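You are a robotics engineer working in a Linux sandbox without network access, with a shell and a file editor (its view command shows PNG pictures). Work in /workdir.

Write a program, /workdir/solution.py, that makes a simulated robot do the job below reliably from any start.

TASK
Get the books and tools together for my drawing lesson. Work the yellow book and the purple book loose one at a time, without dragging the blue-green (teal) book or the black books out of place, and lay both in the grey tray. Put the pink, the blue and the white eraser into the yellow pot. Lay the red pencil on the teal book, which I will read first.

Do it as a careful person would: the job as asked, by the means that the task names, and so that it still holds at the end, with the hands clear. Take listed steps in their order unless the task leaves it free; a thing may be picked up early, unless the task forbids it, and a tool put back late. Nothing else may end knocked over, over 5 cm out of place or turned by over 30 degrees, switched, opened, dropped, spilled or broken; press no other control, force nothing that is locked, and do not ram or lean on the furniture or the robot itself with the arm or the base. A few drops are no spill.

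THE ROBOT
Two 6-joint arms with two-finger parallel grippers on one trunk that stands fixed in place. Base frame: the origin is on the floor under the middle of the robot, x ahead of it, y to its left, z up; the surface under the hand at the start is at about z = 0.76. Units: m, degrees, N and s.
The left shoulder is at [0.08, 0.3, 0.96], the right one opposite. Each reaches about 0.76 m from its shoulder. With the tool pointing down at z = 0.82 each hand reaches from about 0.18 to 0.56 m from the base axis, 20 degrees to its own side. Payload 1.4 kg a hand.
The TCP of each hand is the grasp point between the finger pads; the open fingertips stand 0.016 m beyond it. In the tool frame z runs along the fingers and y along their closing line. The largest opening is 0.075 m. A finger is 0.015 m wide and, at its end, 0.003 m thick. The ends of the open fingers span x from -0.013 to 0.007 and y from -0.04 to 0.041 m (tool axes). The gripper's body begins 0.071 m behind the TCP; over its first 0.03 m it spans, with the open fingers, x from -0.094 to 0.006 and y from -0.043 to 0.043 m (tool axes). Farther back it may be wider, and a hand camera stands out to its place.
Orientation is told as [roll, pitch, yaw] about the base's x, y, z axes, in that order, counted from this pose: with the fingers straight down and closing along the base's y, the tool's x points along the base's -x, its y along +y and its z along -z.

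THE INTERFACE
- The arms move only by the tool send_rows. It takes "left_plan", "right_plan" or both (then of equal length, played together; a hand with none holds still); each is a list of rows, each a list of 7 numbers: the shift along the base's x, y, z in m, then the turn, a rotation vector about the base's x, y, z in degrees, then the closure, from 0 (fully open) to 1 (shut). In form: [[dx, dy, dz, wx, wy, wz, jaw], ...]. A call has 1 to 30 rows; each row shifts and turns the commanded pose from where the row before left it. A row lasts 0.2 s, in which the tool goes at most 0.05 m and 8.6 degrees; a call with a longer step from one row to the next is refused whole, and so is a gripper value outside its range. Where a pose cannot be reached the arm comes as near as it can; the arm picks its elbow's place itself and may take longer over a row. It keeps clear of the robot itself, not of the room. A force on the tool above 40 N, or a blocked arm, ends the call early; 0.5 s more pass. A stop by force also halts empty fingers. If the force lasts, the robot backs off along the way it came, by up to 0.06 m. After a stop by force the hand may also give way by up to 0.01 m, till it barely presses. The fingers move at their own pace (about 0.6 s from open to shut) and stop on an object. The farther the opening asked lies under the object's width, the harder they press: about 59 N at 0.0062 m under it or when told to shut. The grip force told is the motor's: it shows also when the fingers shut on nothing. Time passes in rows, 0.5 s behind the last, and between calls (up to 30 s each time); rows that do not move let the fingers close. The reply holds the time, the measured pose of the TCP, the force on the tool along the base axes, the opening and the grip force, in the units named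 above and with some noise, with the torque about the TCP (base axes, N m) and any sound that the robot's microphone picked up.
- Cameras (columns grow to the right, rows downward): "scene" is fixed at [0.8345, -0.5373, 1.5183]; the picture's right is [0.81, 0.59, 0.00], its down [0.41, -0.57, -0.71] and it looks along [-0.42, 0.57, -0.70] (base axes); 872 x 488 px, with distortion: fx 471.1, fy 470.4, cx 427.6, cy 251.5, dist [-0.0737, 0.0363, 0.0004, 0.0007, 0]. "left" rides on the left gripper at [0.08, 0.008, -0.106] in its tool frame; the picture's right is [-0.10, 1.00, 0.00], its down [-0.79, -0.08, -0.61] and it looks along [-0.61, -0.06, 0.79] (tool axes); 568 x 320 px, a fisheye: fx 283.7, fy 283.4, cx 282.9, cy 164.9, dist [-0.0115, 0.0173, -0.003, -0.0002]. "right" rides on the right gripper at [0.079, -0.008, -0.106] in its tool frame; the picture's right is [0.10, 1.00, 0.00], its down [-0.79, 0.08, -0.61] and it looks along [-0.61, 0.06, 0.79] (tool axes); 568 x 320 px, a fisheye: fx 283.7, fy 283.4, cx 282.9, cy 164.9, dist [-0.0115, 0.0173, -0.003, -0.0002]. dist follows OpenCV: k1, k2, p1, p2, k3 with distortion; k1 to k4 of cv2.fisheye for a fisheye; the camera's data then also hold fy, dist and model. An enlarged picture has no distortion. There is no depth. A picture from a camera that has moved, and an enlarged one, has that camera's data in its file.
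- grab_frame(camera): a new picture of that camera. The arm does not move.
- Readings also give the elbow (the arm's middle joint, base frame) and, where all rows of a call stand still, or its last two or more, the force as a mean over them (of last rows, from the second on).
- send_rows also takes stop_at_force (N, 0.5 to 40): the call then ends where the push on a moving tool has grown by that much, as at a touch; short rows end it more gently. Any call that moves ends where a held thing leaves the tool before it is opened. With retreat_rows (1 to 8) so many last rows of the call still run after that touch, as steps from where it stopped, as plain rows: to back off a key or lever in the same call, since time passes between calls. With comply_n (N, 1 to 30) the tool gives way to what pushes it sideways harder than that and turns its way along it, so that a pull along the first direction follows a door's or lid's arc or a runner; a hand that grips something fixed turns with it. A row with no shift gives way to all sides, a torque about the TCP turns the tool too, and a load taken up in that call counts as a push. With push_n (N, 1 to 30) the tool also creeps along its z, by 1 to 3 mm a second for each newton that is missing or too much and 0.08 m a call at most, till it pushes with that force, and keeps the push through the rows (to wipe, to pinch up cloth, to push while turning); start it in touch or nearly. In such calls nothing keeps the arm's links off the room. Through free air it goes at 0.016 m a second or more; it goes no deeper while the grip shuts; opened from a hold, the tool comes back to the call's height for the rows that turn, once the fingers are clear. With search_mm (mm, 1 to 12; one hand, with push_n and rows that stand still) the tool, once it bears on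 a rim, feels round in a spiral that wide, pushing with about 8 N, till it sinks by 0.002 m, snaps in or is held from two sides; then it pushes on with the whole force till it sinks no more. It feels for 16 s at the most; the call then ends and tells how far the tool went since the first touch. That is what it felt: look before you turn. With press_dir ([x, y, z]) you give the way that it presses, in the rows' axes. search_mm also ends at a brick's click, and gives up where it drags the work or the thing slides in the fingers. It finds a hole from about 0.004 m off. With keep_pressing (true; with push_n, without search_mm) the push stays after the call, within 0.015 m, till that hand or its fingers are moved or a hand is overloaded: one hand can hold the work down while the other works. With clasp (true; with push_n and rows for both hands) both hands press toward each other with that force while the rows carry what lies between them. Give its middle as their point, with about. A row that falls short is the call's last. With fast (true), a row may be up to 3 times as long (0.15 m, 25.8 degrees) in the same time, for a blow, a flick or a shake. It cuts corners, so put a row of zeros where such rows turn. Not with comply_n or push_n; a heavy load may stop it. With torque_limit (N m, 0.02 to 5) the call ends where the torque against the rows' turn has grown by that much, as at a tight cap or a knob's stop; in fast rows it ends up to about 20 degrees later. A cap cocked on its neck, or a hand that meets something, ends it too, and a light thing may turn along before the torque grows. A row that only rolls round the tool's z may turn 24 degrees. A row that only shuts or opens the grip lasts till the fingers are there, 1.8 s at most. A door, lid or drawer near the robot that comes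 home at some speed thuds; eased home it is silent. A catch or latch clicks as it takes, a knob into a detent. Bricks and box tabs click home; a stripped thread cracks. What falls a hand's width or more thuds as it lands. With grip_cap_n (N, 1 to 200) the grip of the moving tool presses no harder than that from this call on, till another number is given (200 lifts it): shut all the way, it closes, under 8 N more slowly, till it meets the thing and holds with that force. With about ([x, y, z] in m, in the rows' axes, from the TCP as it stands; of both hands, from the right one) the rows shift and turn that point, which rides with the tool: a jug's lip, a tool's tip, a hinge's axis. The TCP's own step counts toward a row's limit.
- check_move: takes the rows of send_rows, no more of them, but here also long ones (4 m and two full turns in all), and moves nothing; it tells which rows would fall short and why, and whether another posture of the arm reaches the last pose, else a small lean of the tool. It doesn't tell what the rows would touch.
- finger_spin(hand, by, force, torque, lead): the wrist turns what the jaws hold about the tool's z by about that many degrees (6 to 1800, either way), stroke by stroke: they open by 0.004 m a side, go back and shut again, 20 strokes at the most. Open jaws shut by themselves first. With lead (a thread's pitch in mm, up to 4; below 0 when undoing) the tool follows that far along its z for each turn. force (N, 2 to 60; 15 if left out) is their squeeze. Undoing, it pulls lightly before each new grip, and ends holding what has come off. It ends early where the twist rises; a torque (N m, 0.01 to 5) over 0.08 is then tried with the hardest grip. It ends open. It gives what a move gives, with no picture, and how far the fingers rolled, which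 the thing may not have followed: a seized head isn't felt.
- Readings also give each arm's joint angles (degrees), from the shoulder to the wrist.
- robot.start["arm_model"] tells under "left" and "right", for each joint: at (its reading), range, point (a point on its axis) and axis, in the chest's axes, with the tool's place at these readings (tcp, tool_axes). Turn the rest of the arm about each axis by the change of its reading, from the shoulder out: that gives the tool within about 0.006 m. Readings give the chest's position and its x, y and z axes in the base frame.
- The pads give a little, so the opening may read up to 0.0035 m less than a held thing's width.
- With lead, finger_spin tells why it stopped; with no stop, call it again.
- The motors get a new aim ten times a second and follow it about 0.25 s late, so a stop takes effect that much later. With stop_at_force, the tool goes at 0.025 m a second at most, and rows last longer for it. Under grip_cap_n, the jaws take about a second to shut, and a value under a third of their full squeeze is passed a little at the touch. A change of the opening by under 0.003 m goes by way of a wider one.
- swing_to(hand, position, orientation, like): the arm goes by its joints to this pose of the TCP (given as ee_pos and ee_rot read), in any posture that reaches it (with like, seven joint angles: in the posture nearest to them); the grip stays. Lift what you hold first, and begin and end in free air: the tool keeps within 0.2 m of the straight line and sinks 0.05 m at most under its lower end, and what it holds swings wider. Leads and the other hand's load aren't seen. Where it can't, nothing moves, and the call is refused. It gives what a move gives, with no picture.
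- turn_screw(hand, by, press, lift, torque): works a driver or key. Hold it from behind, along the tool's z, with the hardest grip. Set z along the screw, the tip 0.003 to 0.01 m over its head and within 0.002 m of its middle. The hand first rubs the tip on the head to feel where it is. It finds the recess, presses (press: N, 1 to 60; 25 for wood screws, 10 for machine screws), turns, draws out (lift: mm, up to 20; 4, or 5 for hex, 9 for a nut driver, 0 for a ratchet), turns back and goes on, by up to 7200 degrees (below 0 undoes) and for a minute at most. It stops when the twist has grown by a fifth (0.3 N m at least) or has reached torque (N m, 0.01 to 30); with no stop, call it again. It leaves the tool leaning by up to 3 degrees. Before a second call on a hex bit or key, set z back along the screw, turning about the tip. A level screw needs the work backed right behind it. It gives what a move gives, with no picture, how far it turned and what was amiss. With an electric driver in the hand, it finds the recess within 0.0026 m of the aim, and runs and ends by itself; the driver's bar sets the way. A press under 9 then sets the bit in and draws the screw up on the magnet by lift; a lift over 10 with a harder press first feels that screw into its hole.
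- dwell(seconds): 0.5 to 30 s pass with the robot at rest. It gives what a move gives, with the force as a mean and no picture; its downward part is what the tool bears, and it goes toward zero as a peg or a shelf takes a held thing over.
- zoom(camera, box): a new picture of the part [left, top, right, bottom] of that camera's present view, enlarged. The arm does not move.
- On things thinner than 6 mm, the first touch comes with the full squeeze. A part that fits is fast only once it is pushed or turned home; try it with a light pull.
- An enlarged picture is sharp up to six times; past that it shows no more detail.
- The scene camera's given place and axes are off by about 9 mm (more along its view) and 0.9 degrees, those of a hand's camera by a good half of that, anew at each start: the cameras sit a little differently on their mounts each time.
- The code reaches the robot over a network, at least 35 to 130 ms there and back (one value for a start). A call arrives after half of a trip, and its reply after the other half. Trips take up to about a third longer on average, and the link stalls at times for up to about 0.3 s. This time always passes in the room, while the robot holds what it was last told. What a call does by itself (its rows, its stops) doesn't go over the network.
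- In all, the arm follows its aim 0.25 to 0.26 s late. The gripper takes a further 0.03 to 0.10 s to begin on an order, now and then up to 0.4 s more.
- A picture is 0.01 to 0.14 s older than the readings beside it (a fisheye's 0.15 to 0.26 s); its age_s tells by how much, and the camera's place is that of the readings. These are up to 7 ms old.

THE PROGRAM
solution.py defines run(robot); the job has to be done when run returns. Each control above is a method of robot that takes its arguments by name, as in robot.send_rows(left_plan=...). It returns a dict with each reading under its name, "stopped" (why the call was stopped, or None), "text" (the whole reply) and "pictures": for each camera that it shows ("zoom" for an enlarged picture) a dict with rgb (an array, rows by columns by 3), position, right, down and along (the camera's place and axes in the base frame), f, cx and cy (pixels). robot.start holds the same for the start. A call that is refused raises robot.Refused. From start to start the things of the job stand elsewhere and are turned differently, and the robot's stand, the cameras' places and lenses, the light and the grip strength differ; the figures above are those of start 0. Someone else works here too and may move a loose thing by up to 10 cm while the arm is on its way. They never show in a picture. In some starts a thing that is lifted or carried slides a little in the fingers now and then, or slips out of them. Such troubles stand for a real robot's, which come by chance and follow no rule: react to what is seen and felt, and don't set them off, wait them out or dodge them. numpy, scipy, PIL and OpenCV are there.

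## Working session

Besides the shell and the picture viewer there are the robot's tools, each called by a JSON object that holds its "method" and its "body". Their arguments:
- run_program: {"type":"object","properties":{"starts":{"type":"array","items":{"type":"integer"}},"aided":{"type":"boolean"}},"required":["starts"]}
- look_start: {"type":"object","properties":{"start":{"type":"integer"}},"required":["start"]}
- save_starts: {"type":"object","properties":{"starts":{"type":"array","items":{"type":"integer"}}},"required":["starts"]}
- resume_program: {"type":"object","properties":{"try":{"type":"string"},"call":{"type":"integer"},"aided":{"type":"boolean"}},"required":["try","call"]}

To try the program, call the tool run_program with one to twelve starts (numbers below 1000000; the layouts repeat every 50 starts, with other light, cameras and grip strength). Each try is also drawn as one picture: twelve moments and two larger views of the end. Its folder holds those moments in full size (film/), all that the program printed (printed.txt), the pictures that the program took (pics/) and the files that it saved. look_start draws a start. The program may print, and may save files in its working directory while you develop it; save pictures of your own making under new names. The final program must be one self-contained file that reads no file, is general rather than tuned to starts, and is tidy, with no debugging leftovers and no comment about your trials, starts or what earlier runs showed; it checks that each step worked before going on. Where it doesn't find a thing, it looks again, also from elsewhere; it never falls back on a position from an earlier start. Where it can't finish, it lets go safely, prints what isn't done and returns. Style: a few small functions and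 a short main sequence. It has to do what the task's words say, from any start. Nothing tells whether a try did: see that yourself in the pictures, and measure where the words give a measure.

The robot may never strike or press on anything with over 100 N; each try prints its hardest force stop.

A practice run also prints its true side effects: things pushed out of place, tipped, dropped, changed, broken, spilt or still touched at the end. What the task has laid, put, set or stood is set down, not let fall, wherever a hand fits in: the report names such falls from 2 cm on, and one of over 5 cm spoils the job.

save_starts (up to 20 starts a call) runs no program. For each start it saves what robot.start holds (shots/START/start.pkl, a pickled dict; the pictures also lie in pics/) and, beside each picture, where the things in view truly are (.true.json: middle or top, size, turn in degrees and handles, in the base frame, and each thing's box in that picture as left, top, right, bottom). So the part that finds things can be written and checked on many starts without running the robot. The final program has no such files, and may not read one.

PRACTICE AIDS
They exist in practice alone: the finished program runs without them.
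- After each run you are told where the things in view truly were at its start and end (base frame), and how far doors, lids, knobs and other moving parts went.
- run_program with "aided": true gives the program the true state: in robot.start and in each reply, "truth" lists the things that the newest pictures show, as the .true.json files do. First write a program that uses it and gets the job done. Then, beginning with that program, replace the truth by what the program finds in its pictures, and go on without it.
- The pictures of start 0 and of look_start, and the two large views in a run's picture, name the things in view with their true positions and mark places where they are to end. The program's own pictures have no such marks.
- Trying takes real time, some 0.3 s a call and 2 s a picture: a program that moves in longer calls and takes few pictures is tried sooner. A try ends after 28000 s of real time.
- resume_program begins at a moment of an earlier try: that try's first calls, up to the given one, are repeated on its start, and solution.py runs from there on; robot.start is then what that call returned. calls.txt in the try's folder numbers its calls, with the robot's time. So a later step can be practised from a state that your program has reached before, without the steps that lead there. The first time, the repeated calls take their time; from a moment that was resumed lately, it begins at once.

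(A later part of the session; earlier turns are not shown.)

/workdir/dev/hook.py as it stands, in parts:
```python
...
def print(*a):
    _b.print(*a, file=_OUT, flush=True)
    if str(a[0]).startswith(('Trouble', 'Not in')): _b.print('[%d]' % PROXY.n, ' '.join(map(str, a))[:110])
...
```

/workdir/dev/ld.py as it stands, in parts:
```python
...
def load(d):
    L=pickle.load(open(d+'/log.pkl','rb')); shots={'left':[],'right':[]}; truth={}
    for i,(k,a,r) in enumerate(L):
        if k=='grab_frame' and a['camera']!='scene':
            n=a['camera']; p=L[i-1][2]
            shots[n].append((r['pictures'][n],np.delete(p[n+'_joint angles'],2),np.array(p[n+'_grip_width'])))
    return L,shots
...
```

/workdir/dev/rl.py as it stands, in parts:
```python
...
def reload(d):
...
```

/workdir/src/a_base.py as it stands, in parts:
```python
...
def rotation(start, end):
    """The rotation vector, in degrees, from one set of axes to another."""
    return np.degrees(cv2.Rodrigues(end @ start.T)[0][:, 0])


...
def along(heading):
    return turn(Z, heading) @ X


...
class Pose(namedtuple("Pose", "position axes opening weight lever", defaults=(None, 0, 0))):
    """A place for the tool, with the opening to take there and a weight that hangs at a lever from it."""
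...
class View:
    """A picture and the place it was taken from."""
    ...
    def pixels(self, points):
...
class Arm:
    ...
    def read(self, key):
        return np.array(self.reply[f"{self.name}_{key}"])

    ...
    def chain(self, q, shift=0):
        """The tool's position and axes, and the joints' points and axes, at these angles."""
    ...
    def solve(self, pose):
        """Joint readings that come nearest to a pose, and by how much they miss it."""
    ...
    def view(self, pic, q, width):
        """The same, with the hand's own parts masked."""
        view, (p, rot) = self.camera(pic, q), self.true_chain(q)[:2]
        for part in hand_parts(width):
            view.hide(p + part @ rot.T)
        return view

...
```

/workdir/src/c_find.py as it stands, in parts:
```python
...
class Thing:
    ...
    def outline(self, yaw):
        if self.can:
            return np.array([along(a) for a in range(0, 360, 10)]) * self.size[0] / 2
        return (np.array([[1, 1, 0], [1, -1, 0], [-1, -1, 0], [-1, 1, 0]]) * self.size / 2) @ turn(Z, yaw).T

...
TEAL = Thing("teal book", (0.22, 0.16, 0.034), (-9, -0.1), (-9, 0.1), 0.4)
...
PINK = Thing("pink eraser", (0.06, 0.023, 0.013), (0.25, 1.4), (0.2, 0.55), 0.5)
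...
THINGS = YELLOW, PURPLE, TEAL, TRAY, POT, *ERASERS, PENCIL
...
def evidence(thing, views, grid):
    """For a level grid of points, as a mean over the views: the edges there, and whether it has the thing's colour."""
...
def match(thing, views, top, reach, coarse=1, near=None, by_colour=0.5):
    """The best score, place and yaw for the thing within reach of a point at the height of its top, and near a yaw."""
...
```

View /tmp/m.png

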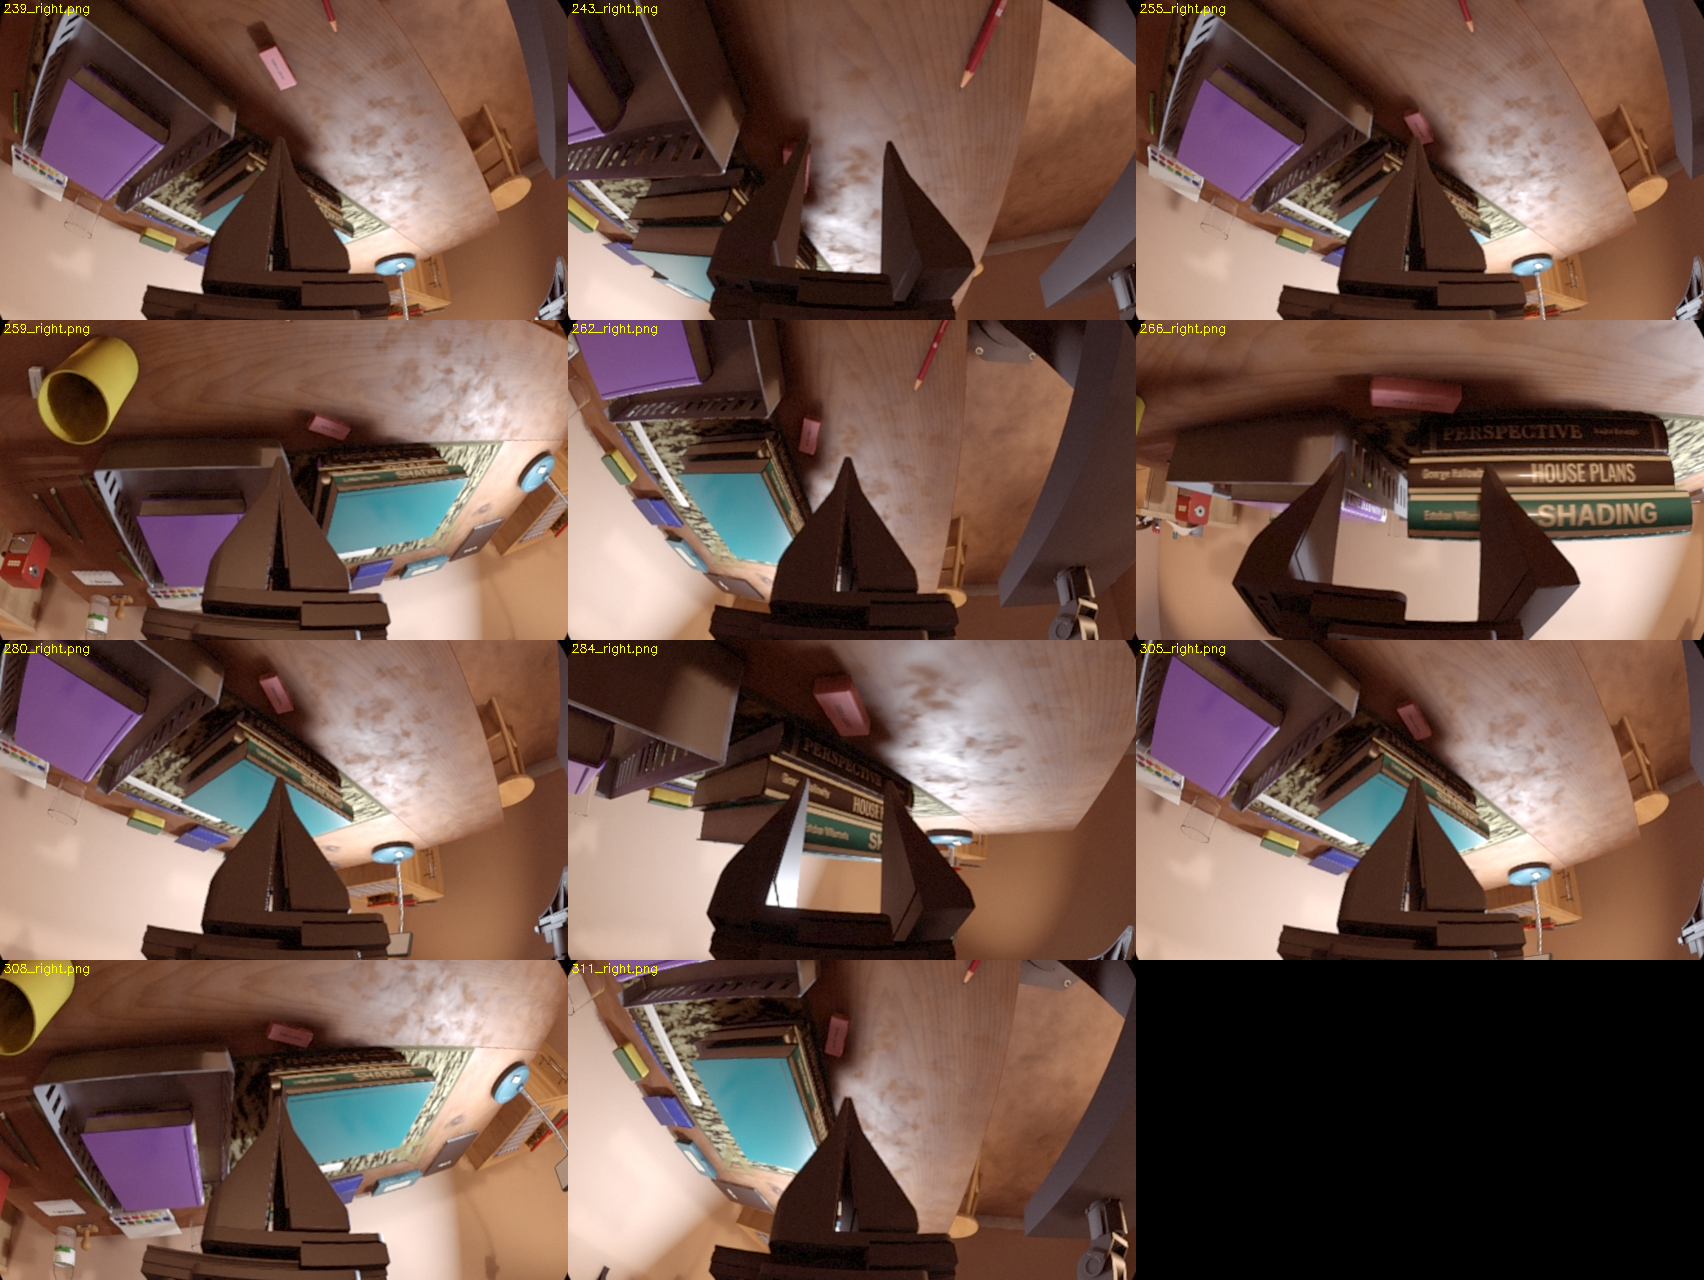

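```bash
cd /workdir; cat > dev/pv.py <<'E'
# views of an unlogged run from its pics, with calibration from a logged run of the same start
import sys,pickle,json
exec(open('dev/rl.py').read())
def picview(A,V,path,width=0):
    pic=json.load(open(path+'.json'));pic['rgb']=cv2.imread(path+'.png')[...,::-1].copy();h=path.split('_')[-1];arm=A[h]
    v0=[v for v in V.values() if v.arm is arm][0];r0=View(v0.pic);p0,R0=arm.chain(v0.q)[:2];r=View(pic)
    R=r.axes@r0.axes.T@R0;u,_,w=np.linalg.svd(R);R=u@w;p=r.position-R@R0.T@(r0.position-p0);q=arm.solve(Pose(p,R))[0]
    for _ in range(20):
        pp,RR,pts,ax=arm.chain(q);e=np.r_[p-pp,.1*np.radians(rotation(RR,R))];J=np.vstack([np.cross(ax,pp-pts).T,.1*ax.T]);q=q+np.degrees(np.linalg.solve(J.T@J+1e-6*np.eye(6),J.T@e))
    return arm.view(pic,q,np.array(width))
E
cat > dev/t21.py <<'E'
exec(open('dev/pv.py').read())
np.set_printoptions(precision=3,suppress=True,linewidth=200)
A,V,TT,S=reload('runs/028_start189')
for i,n,s,p,y in S:
    if i<200: t=[x for x in THINGS if x.name==n][0];t.top,t.yaw=p,y
TEAL.top,TEAL.yaw=np.array([.606,.172,.862]),90
top=np.array([.512,.096,.773])
for n,w in (255,0),(259,0),(262,0),(266,.075),(280,0),(284,.041),(305,0),(308,0),(311,0):
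    v=picview(A,V,'runs/027_start189/pics/%d_right'%n,w)
    tint=lambda p:(np.log(cv2.getRectSubPix(v.rgb,(5,5),v.pixels(p)).mean((0,1))+1)@[[1,.5],[-1,-1.5],[0,1]])
    s,p,y=match(PINK,[v],top,.12);e=match(PINK,[v],top,.01,by_colour=0)[0];c=match(PINK,[v],top,.01,by_colour=1)[0]
    u=v.pixels(top+PINK.outline(-110)).astype(int)
    print(n,'%.2f'%s,p-top,round(y),'edge %.2f col %.2f'%(e,c),'tint',tint(top),tint(top+.02*along(70)),'table',tint(top-[.03,0,.013]),'clear',v.clear[u[:,1],u[:,0]])
E
python dev/t21.py
```

```text
255 0.34 [-0.018 -0.014  0.   ] 76 edge 0.17 col 0.16 tint [1.008 0.301] [1.448 0.118] table [0.553 0.077] clear [0 1 0 0]
259 0.48 [-0.014 -0.016  0.   ] 65 edge 0.28 col 0.32 tint [1.149 0.435] [1.368 0.096] table [0.611 0.033] clear [1 1 1 0]
262 0.57 [-0.012 -0.014  0.   ] 69 edge 0.47 col 0.42 tint [1.135 0.409] [1.373 0.183] table [0.501 0.099] clear [1 1 1 0]
266 0.37 [-0.02  -0.012  0.   ] 50 edge 0.22 col 0.16 tint [1.301 0.297] [0.896 0.184] table [ 0.747 -0.033] clear [1 1 0 0]
280 0.53 [-0.014 -0.016  0.   ] 65 edge 0.38 col 0.34 tint [1.071 0.415] [ 1.305 -0.096] table [0.559 0.067] clear [1 1 1 0]
284 0.41 [-0.012 -0.014  0.   ] 65 edge 0.28 col 0.32 tint [1.176 0.399] [1.309 0.332] table [0.283 0.129] clear [0 1 0 0]
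305 0.42 [-0.004  0.     0.   ] 69 edge 0.43 col 0.44 tint [1.057 0.39 ] [1.097 0.412] table [0.565 0.035] clear [1 1 1 0]
308 0.42 [-0.004 -0.002  0.   ] 73 edge 0.44 col 0.41 tint [1.104 0.397] [1.12  0.404] table [ 0.649 -0.004] clear [1 1 1 0]
311 0.44 [-0.002  0.002  0.   ] 69 edge 0.43 col 0.46 tint [1.033 0.389] [1.12  0.423] table [0.572 0.074] clear [1 1 1 0]
```

```bash
cd /workdir; cat >> dev/t21.py <<'E'
T=[]
for ns,tp in (((255,259,262),top-[.014,.015,0]),((266,),top-[.014,.015,0]),((284,),top-[.014,.015,0]),((305,308,311),top)):
    mk=lambda:[picview(A,V,'runs/027_start189/pics/%d_right'%n,{266:.075,284:.041}.get(n,0)) for n in ns]
    vs=mk();r=[match(PINK,vs,tp,.004,by_colour=b)[0] for b in(.5,0,1)]
    keep=TEAL.top;TEAL.top=None;v2=mk();r2=[match(PINK,v2,tp,.004,by_colour=b)[0] for b in(.5,0,1)];TEAL.top=keep
    print(ns,np.array(r),'no teal mask',np.array(r2))
    g=tp+.002*np.stack(np.meshgrid(np.arange(-30,31),np.arange(-30,31),0,indexing='ij'),-1)[:,:,0]
    e,c=evidence(PINK,vs,g);rgb=np.mean([cv2.remap(v.rgb,v.pixels(g).astype('f4'),None,1) for v in vs],0)[...,::-1]
    T.append(np.vstack([255*(rgb/255)**.55,np.repeat(255*np.linalg.norm(e,axis=2,keepdims=True),3,2),np.repeat(255*(c+.5),3,2)]))
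cv2.imwrite('/tmp/m.png',cv2.resize(np.hstack(T),None,fx=4,fy=4,interpolation=0))
E
python dev/t21.py | tail -4
```

```text
(255, 259, 262) [0.537 0.585 0.551] no teal mask [0.771 0.872 0.681]
(266,) [0.363 0.457 0.333] no teal mask [0.67  0.842 0.548]
(284,) [0.413 0.465 0.44 ] no teal mask [0.75  0.921 0.621]
(305, 308, 311) [0.431 0.44  0.451] no teal mask [0.779 0.896 0.684][ WARN:0@4.219] global loadsave.cpp:1063 imwrite_ Unsupported depth image for selected encoder is fallbacked to CV_8U.
```

View /tmp/m.png

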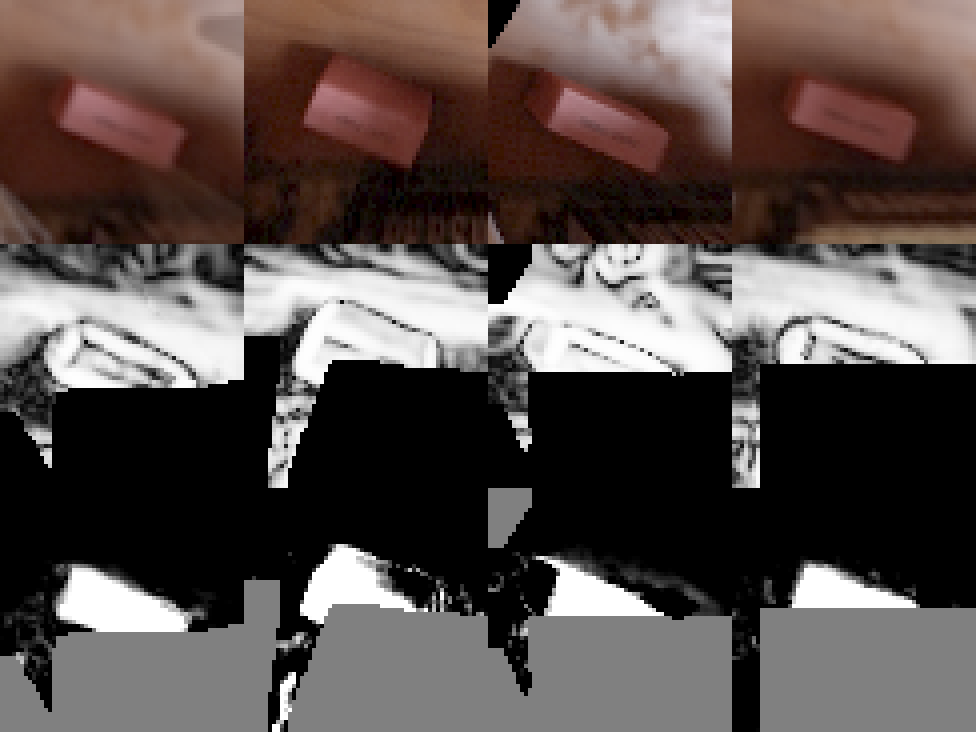

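```bash
cd /workdir && cat src/c_find.py && cat src/d_look.py
```

```text
# ---------------------------------------------------------------- finding things

class Thing:
    """A box or a can. Its colour is given as spans of warmth and of magenta; a match under least is not it."""

    def __init__(self, name, size, warmth, magenta, least, can=False):
        self.name, self.least, self.can = name, least, can
        self.size, self.spans = np.array(size), np.array([warmth, magenta])
        self.top, self.yaw = None, 0  # the middle of its top, and the heading of its length
        self.origin = None  # of a book: its spine as it lay on the pile

    def on_side(self):
        twin = copy(self)
        twin.size = self.size[[0, 2, 1]]
        return twin

    def outline(self, yaw):
        if self.can:
            return np.array([along(a) for a in range(0, 360, 10)]) * self.size[0] / 2
        return (np.array([[1, 1, 0], [1, -1, 0], [-1, -1, 0], [-1, 1, 0]]) * self.size / 2) @ turn(Z, yaw).T

    def corners(self):
        rim = self.top + self.outline(self.yaw)
        return np.vstack([rim, rim - Z * (self.top[2] - TABLE)])

    def likeness(self, rgb):
        """For each pixel, up to 0.5 where it has the thing's colour and down to -0.5 where not."""
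        tint = np.log(blur(rgb, 0.6) + 1) @ [[1, 0.5], [-1, -1.5], [0, 1]]
        return np.clip(np.minimum(tint - self.spans[:, 0], self.spans[:, 1] - tint).min(2) / 0.15, -0.5, 0.5)

    def others(self, floor):
        """The other things that rise above a floor."""
        placed = [other for other in THINGS if other.name != self.name and other.top is not None]
        return [other for other in placed if other.top[2] > floor + 0.001]

    def juts_from(self, other):
        """How far the thing's outline stands out from another's, seen from above."""
        return max(other.distance(corner - Z) for corner in self.corners())

    def distance(self, points):
        """How far the nearest of these points is from the thing, or from whatever bears it."""
        local, half = (np.atleast_2d(points) - self.top) @ turn(Z, self.yaw), self.size / 2
        beside = np.hypot(*local.T[:2]) - half[0] if self.can else (np.abs(local) - half)[:, :2].max(1)
        return np.maximum(beside, local[:, 2]).min()


YELLOW = Thing("yellow book", (0.236, 0.16, 0.034), (-0.3, 1.2), (-9, -0.35), 0.4)
PURPLE = Thing("purple book", (0.236, 0.16, 0.034), (-0.2, 1.2), (0.25, 9), 0.4)
TEAL = Thing("teal book", (0.22, 0.16, 0.034), (-9, -0.1), (-9, 0.1), 0.4)
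TRAY = Thing("tray", (0.345, 0.255, 0.065), (0, 0.85), (-0.1, 0.25), 0.27)
POT = Thing("pot", (0.078, 0.078, 0.1), (-0.2, 1.6), (-9, -0.3), 0.27, can=True)
PINK = Thing("pink eraser", (0.06, 0.023, 0.013), (0.25, 1.4), (0.2, 0.55), 0.5)
BLUE = Thing("blue eraser", (0.032, 0.018, 0.011), (-0.6, 0.45), (0.07, 0.35), 0.5)
WHITE = Thing("white eraser", (0.042, 0.02, 0.012), (-0.1, 0.6), (-0.2, 0.1), 0.5)
PENCIL = Thing("red pencil", (0.095, 0.008, 0.007), (0.35, 9), (0.18, 9), 0.5)  # its red part
ERASERS = PINK, BLUE, WHITE
THINGS = YELLOW, PURPLE, TEAL, TRAY, POT, *ERASERS, PENCIL


def blur(image, sigma):
    return cv2.GaussianBlur(image.astype(np.float32), (0, 0), sigma)


def edges(image, floor):
    """Edge directions as doubled angles, so that an edge counts alike whichever side is brighter."""
    gx, gy = np.gradient(np.atleast_3d(blur(image, 1)), axis=(0, 1))
    strength = (gx * gx + gy * gy).sum(2, keepdims=True) + floor ** 2
    return np.dstack([(gx * gx - gy * gy).sum(2), (2 * gx * gy).sum(2)]) / strength


def evidence(thing, views, grid):
    """For a level grid of points, as a mean over the views: the edges there, and whether it has the thing's colour."""
    total, weights = 0, 1e-3
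    for view in views:
        pixels = view.pixels(grid).astype(np.float32)
        rgb = cv2.remap(blur(view.rgb, 0.8), pixels, None, cv2.INTER_LINEAR)
        ray = view.position - grid
        weight = cv2.erode(cv2.remap(view.clear, pixels, None, cv2.INTER_NEAREST), np.ones((7, 7)))
        weight = (weight * ray[..., 2] ** 2 / np.linalg.norm(ray, axis=2) ** 4)[..., None]
        total += weight * np.dstack([edges(np.log(rgb + 6), 0.05), thing.likeness(rgb)])
        weights += weight
    return np.dsplit((total / weights).astype(np.float32), [2])


def template(thing, yaw, cell, radius):
    """What evidence() gives for the thing, scaled so that a perfect match scores 1."""
    mask = np.zeros((8 * radius + 4,) * 2, np.float32)
    cv2.fillConvexPoly(mask, np.rint(4 * (thing.outline(yaw)[:, 1::-1] / cell + radius) + 1.5).astype(np.int32), 1)
    mask = cv2.resize(mask, None, fx=0.25, fy=0.25, interpolation=cv2.INTER_AREA)
    rim, border = edges(mask, 1), mask - blur(mask, 3)
    return rim / np.linalg.norm(rim, axis=2).sum(), border / border.clip(0).sum()


def match(thing, views, top, reach, coarse=1, near=None, by_colour=0.5):
    """The best score, place and yaw for the thing within reach of a point at the height of its top, and near a yaw."""
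    for view, other in product(views, thing.others(top[2] - thing.size[2]) if thing.size[1] < 0.05 else []):
        view.hide(other.corners(), 2)
    cell = coarse * np.clip(thing.size[1] / 30, 0.002, 0.004)
    step = np.degrees(2 * cell / thing.size[0])
    yaws = [0] if thing.can else np.arange(0, 180, step) if near is None else near + step * np.linspace(-4, 4, 13)
    radius = int(np.hypot(*thing.size[:2]) / 2 / cell) + 7
    steps = np.ceil(np.broadcast_to(reach, 2) / cell).astype(int)
    grid = np.stack(np.meshgrid(*(np.arange(-n, n + 1) for n in steps + radius), 0, indexing="ij"), -1)[:, :, 0]
    layers, scores = evidence(thing, views, top + cell * grid), []
    for yaw in yaws:
        pairs = zip(layers, template(thing, yaw, cell, radius))
        shape, colour = (cv2.matchTemplate(*pair, cv2.TM_CCORR).clip(0) for pair in pairs)
        scores.append(shape ** (1 - by_colour) * colour ** by_colour)
    k, *best = np.unravel_index(np.argmax(scores), np.shape(scores))
    return np.max(scores), top + cell * np.r_[best - steps, 0], yaws[k]


def locate(thing, views, top, reach):
    """Searches for the thing, coarsely and then finely. Where it is found, its place is noted."""
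    shapes = [thing, thing.on_side()] if thing in ERASERS else [thing]
    matches = [(*match(shape, views, top + Z * (shape.size[2] - thing.size[2]), reach), shape) for shape in shapes]
    score, place, yaw, shape = max(matches, key=lambda m: m[0])
    if thing.can:  # its wall has the colour too, so only the edges tell where the rim is
        _, place, yaw = match(shape, views, place, 0.04, 0.5, by_colour=0)
    else:
        _, place, yaw = match(shape, views, place, 0.005 + thing.size[1] / 30, 0.5, yaw)
    found = score > thing.least * (1 if reach > 0.05 else 0.75)  # a narrow search meets fewer look-alikes
    if found:
        thing.top, thing.yaw = np.r_[place[:2], top[2]], yaw
    seen(thing, score, place, len(views) * (1 if shape is thing else -1))  #DBG
    return found


# ---------------------------------------------------------------- looking

SURVEY = {  # position, heading, pitch and roll of the tool
    "left": [((0.25, 0.2, 0.99), 0, 89, 0), ((0.33, 0.08, 1.0), -5, 87, 0), ((0.42, 0.05, 1.05), -30, 70, 0),
             ((0.42, 0.22, 1.13), 0, 62, 0), ((0.45, 0.25, 1.08), 20, 40, -90), ((0.48, 0.44, 1.02), 0, 65, -50),
             ((0.45, 0.35, 1.03), -10, 60, 50), ((0.42, 0.3, 1.08), 0, 42, 0)],
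    "right": [((0.25, -0.3, 0.99), 0, 89, 0), ((0.36, -0.32, 1.0), 0, 89, 0), ((0.48, -0.28, 1.0), 15, 75, 50),
              ((0.42, -0.1, 1.03), 5, 77, 0), ((0.48, -0.12, 1.02), 15, 70, -45), ((0.56, -0.08, 0.99), 25, 45, -90),
              ((0.42, 0.12, 1.03), 35, 18, -90), ((0.44, 0.16, 1.06), 35, 33, -90), ((0.46, -0.15, 1.08), 5, 42, 0)]}


def park(arm):
    side = np.sign(arm.points[0, 1])
    arm.travel(Pose(np.array([0.2, 0.52 * side, 0.99]), aim(55 * side, 85)))


def survey(arm):
    """Takes pictures all over the arm's side of the desk. The last one has the fingers against the wall."""
    shots = []
    for position, *angles in SURVEY[arm.name]:
        arm.travel(Pose(np.array(position), aim(*angles), 0))
        shots.append(arm.shoot())
    return shots


def get_bearings(arms):
    """Calibrates the arms and notes where the things are."""
    shots, tips = [], {}
    for arm in arms:
        start = arm.pose()
        arm.go(start.moved(0.03 * (Z - X)), start.moved((0.3 - start.position[0]) * X).high())
        shots += [(arm, shot) for shot in survey(arm)]
        arm.grip(OPEN)
        tips[arm] = shots[-1][1], fingertips(arm.view(*shots[-1][1]), arm.look())
        park(arm)
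    calibrate(arms, shots, tips)
    for a in arms: print(a.name, a.zero.round(1), (a.mount[:3] * 1000).round(1), (a.shift * 1000).round(1)); note(cal=(a.name, a.zero, a.mount, a.shift))  #DBG
    views = [arm.view(*shot) for arm, shot in shots]
    for thing in YELLOW, TRAY, POT, *ERASERS, PENCIL:
        _, thing.top, thing.yaw = search_desk(thing, views)
        seen(thing, _, thing.top, 17)  #DBG


def search_desk(thing, views):
    """The best match for the thing all over the desk; for a book, at any height of a pile."""
    if thing.size[1] < 0.1:
        return match(thing, views, np.array([0.4, -0.1, TABLE + thing.size[2]]), (0.22, 0.45))
    heights = TABLE + thing.size[2] * np.arange(1, 2 if thing is TRAY else 7)
    matches = [match(thing, views, np.array([0.58, 0.05, z]), (0.25, 0.35), 1.5) for z in heights]
    return max(matches, key=lambda m: m[0])


def viewpoint(arm, place, width, roll):
    """A pose, as steep as the arm can take, from which the hand camera sees a thing this wide past the fingers."""
    target = np.array([-0.015, 0, 0.2]) + width * np.array([-0.3, 0, 0.19])
    for pitch in range(90, 20, -6):
        axes = aim(bearing(place - arm.points[0]) - roll / 4, pitch, roll)
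        pose = Pose(place - axes @ target, axes, 0).high()
        if arm.reaches(pose):
            break
    return pose


def look_round(arm, thing, place):
    """Looks for the thing round a place, from up to three sides. Tells whether it is there."""
    views = []
    for roll in 0, -60, 50:
        arm.travel(viewpoint(arm, place, thing.size[1], roll))
        views.append(arm.look())
        if len(views) > (thing.size[1] > 0.05) and locate(thing, views, place, 0.12):
            return True
    return False


def find(arm, thing):
    """Finds the thing anew: first round where it was last, then all over the desk."""
    if not look_round(arm, thing, thing.top):
        _, place, _ = search_desk(thing, [arm.view(*shot) for shot in survey(arm)])
        if not look_round(arm, thing, place):
            raise Failed(f"the {thing.name} is not to be seen")
```

```bash
cd /workdir && cat src/f_small.py src/g_main.py
```

```text
# ---------------------------------------------------------------- erasers and pencil

PADS = np.array([-0.002, 0, 0.01])  # where the fingers hold a small thing
SPARE = 0.018  # how much wider than a small thing the fingers open
GENTLE = 20  # N


class Grasp(namedtuple("Grasp", "spot yaw lean tilt width")):
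    """The hand on a thing that lies at a spot. It leans about the line that it closes along, and tilts across that."""

    def pose(self):
        axes = turn(along(self.yaw), self.tilt) @ aim(self.yaw, 90 - self.lean)
        pose = Pose(self.spot - axes @ PADS, axes)
        return pose.moved(Z * (self.spot[2] + 0.002 - pose.hand(self.width)[:, 2].min()))

    def above(self, height=0.06):
        pose = self.pose()
        return pose.moved(height / 2 * (Z - pose.axes[:, 2]))

    def room(self, thing):
        points = self.pose().hand(self.width + SPARE)
        return min((other.distance(points) for other in thing.others(self.spot[2])), default=1)

    def awkwardness(self, thing):
        return abs(self.tilt) + 45 * np.exp(-self.room(thing) / 0.006)


def best_grasp(choices, thing):
    """Of these costs, arms and grasps: the arm and grasp within reach that are cheap, upright and have room."""
    for _, arm, grasp in sorted(choices, key=lambda choice: choice[0] + choice[2].awkwardness(thing)):
        poses = grasp.above(), grasp.pose()
        if grasp.room(thing) > -0.005 and arm.reaches(*poses) and arm.clears_body(*poses):
            print("   grasp", arm.name, grasp.spot, np.round(grasp[1:], 3), "room %.3f" % grasp.room(thing))  #DBG
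            return arm, grasp
    raise Failed(f"there is no room or reach for the {thing.name}")


def ways_to_take(arms, taker, thing):
    """Costs, arms and grasps. Cheapest is the taker's hand square across the thing's width."""
    spot = thing.top - Z * thing.size[2]
    angles = product((0, 18, -18, 90), (0, 180), range(-20, 41, 10), (0, 8, -8, 16, -16))
    for arm, (skew, flip, lean, tilt) in product(arms, angles):
        width = thing.size[int(skew < 90)]
        if skew < 90 or (width < 0.065 and width * abs(tilt) < 0.4):
            cost = 0.3 * abs(lean + 10) + 14 * (skew != 0) + 12 * (skew == 90) + 25 * (arm is not taker)
            yield cost, arm, Grasp(spot, thing.yaw + skew + flip, lean, tilt, width)


def ways_to_shift(arm, thing, grasp):
    """Costs, arms and grasps at free spots between the arms, no nearer to the desk's edge than other things lie."""
    others = thing.others(TABLE)
    nearest = min(grasp.spot[0], *(other.top[0] for other in others))
    spots = box(np.add(nearest, (0.01, 0.04, 0.07)), np.linspace(-0.08, 0.08, 5), [TABLE])
    for spot, yaw in product(spots, range(0, 360, 30)):
        yield -2000 * min(other.distance(spot) for other in others), arm, grasp._replace(spot=spot, yaw=yaw)


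def check_hold(arm, thing, grasp):
    if not thing.size[2] - 0.004 < arm.read("grip_width") < grasp.width + 0.008:
        raise Failed(f"the {thing.name} is not in the fingers")


def pick_up(arm, thing, grasp):
    """Takes the thing, after a last look from just above it."""
    arm.travel(grasp.above()._replace(opening=min(OPEN, grasp.width + SPARE)))
    top, yaw = thing.top, thing.yaw
    found = locate(thing, [arm.look()], top, 0.025)
    if not found or np.linalg.norm(thing.top - top) > 0.008 + thing.size[0] / 8 or abs(wrap(thing.yaw - yaw, 180)) > 15:
        raise Failed(f"the {thing.name} has moved")
    grasp = grasp._replace(spot=grasp.spot + thing.top - top, yaw=grasp.yaw + wrap(thing.yaw - yaw, 180))
    arm.touch_down(grasp.above(0.022), grasp.pose())
    snap("down %s" % ((grasp.pose().position - arm.pose().position) * 1000).round())  #DBG
    arm.taken = thing, grasp
    arm.grip(0, GENTLE)
    arm.go(grasp.above(), step=0.015)
    snap("picked")  #DBG
    check_hold(arm, thing, grasp)


def carry(arm, thing, pose):
    """Takes the thing to a pose, no higher than need be. Should it slip out, it is to be sought under the hand."""
    try:
        arm.travel(pose, max(other.top[2] for other in thing.others(TABLE)) + 0.04)
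    finally:
        thing.top = np.r_[arm.pose().position[:2], TABLE + thing.size[2]]


def set_down(arm, thing, grasp):
    carry(arm, thing, grasp.above())
    arm.touch_down(grasp.above(0.022), grasp.pose())
    check_hold(arm, thing, grasp)
    snap("set %s" % ((grasp.pose().position - arm.pose().position) * 1000).round())  #DBG
    arm.grip(min(OPEN, grasp.width + 0.012))
    arm.go(grasp.above(), step=0.012)
    snap("left it")  #DBG
    thing.top = grasp.spot + Z * thing.size[2]


def fetch(arms, taker, thing):
    """Gets the thing into the taker's hand, held by its width. If need be, it is first moved to a free spot."""
    for _ in range(3):
        find(taker, thing)
        arm, grasp = best_grasp(ways_to_take(arms, taker, thing), thing)
        if arm is not taker:
            park(taker)
        pick_up(arm, thing, grasp)
        if arm is taker and grasp.width == thing.size[1]:
            return grasp
        set_down(arm, thing, best_grasp(ways_to_shift(arm, thing, grasp), thing)[1])
        if arm is not taker:
            park(arm)
    raise Failed(f"the {thing.name} cannot be taken")


def over_pot(arm, eraser):
    """Brings the eraser over the pot, and looks at the rim from there. Tells the pose with the eraser in the rim."""
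    for _ in range(3):
        top, axes = POT.top, aim(bearing(POT.top - arm.points[0]), 71)
        carry(arm, eraser, Pose(top + 0.045 * Z - axes @ PADS, axes))
        if not locate(POT, [arm.look()], top, 0.03):
            find(arm, POT)
        elif np.linalg.norm(POT.top - top) < 0.012:
            return Pose((POT.top + top) / 2 - axes @ PADS, axes)
    raise Failed("the pot's rim is not to be seen")


def eraser_to_pot(arms, eraser):
    """Dips the eraser into the pot, lower end first and as deep as the fingers go, and lets go of it there."""
    arm = arms[1]
    find(arm, POT)
    if POT.distance(eraser.top) < 0 and not look_round(arm, eraser, eraser.top):
        return  # it slipped out over the pot, and lies nowhere round it
    grasp = fetch(arms, arm, eraser)
    rim = over_pot(arm, eraser)
    aside = 0.016 * np.sin(np.radians(19 - grasp.lean)) * along(bearing(rim.axes[:, 2]))
    dip = 0.03 * Z + aside, 0.008 * Z + aside, -0.005 * Z, -0.032 * Z
    arm.settle(*map(rim.moved, dip), step=0.006, within=0.008)
    snap("deep %s" % ((rim.position - arm.pose().position) * 1000).round())  #DBG
    view = arm.look()
    print("   wall", POT.likeness(cv2.getRectSubPix(view.rgb, (15, 15), view.pixels(POT.top - 0.08 * Z))).mean())  #DBG
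    if POT.likeness(cv2.getRectSubPix(view.rgb, (15, 15), view.pixels(POT.top - 0.08 * Z))).mean() < 0:
        raise Failed("the fingers are not in the pot")
    check_hold(arm, eraser, grasp)
    arm.grip(arm.read("grip_width") + 0.006)
    if arm.grip(0, GENTLE) > 0.005:
        raise Failed(f"the {eraser.name} did not go down into the pot")
    arm.go(rim.moved(0.04 * Z), step=0.01)
    snap("out")  #DBG


def pencil_to_book(arms):
    """Lays the pencil on the middle of the teal book."""
    arm = arms[0]
    park(arms[1])
    find(arm, TEAL)
    grasp = fetch(arms, arm, PENCIL)
    spot = TEAL.top - 0.015 * X
    ways = [(0, arm, grasp._replace(spot=spot, yaw=TEAL.yaw + skew + flip, tilt=tilt))
            for skew, flip, tilt in product((0, 30, -30, 60, -60), (0, 180), range(-40, 41, 8))]
    set_down(arm, PENCIL, best_grasp(ways, PENCIL)[1])
    find(arm, PENCIL)
    if PENCIL.juts_from(TEAL) > 0.01:
        raise Failed("the pencil does not lie on the teal book")


# ---------------------------------------------------------------- the job

def let_go(arm):
    """Frees the hand, setting down what it holds."""
    if arm.holds() and arm.taken:
        set_down(arm, *arm.taken)
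    elif arm.holds():
        arm.grip(OPEN)


def withdraw(arm):
    """Backs the hand out of whatever it is at, and takes it out of the way."""
    pose = arm.pose()
    if pose.axes[2, 2] > -0.88:
        arm.go(pose.moved(-0.07 * pose.axes[:, 2]), step=0.015)
    park(arm)


def attempt(arms, step, *details):
    """Tries a step up to five times. Tells whether it worked."""
    troubles = Failed, arms[0].robot.Refused, cv2.error
    for _ in range(5):
        try:
            if any(arm.holds() for arm in arms):
                raise Failed("a hand is not free")
            step(arms, *details)
            return True
        except troubles as trouble:
            print("Trouble:", trouble)
            snap("trouble")  #DBG
        for arm, clear_up in product(arms, (let_go, withdraw)):
            with suppress(*troubles):
                clear_up(arm)
    return False


def stand_clear(arms):
    for arm in arms:
        park(arm)


def run(robot):
    arms = Arm(robot, "left"), Arm(robot, "right")
    done = dict.fromkeys([YELLOW, PURPLE, *ERASERS, PENCIL], False)
    if attempt(arms, get_bearings):
        done[YELLOW] = attempt(arms, book_to_tray, YELLOW, PURPLE, TRAY_FLOOR)
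        done[PURPLE] = done[YELLOW] and attempt(arms, book_to_tray, PURPLE, TEAL, TRAY_FLOOR + THICKNESS)
        for eraser in ERASERS:
            done[eraser] = attempt(arms, eraser_to_pot, eraser)
        done[PENCIL] = done[PURPLE] and attempt(arms, pencil_to_book)
    attempt(arms, stand_clear)
    undone = [thing.name for thing in done if not done[thing]]
    print("Not in its place:", ", ".join(undone) or "nothing")
```

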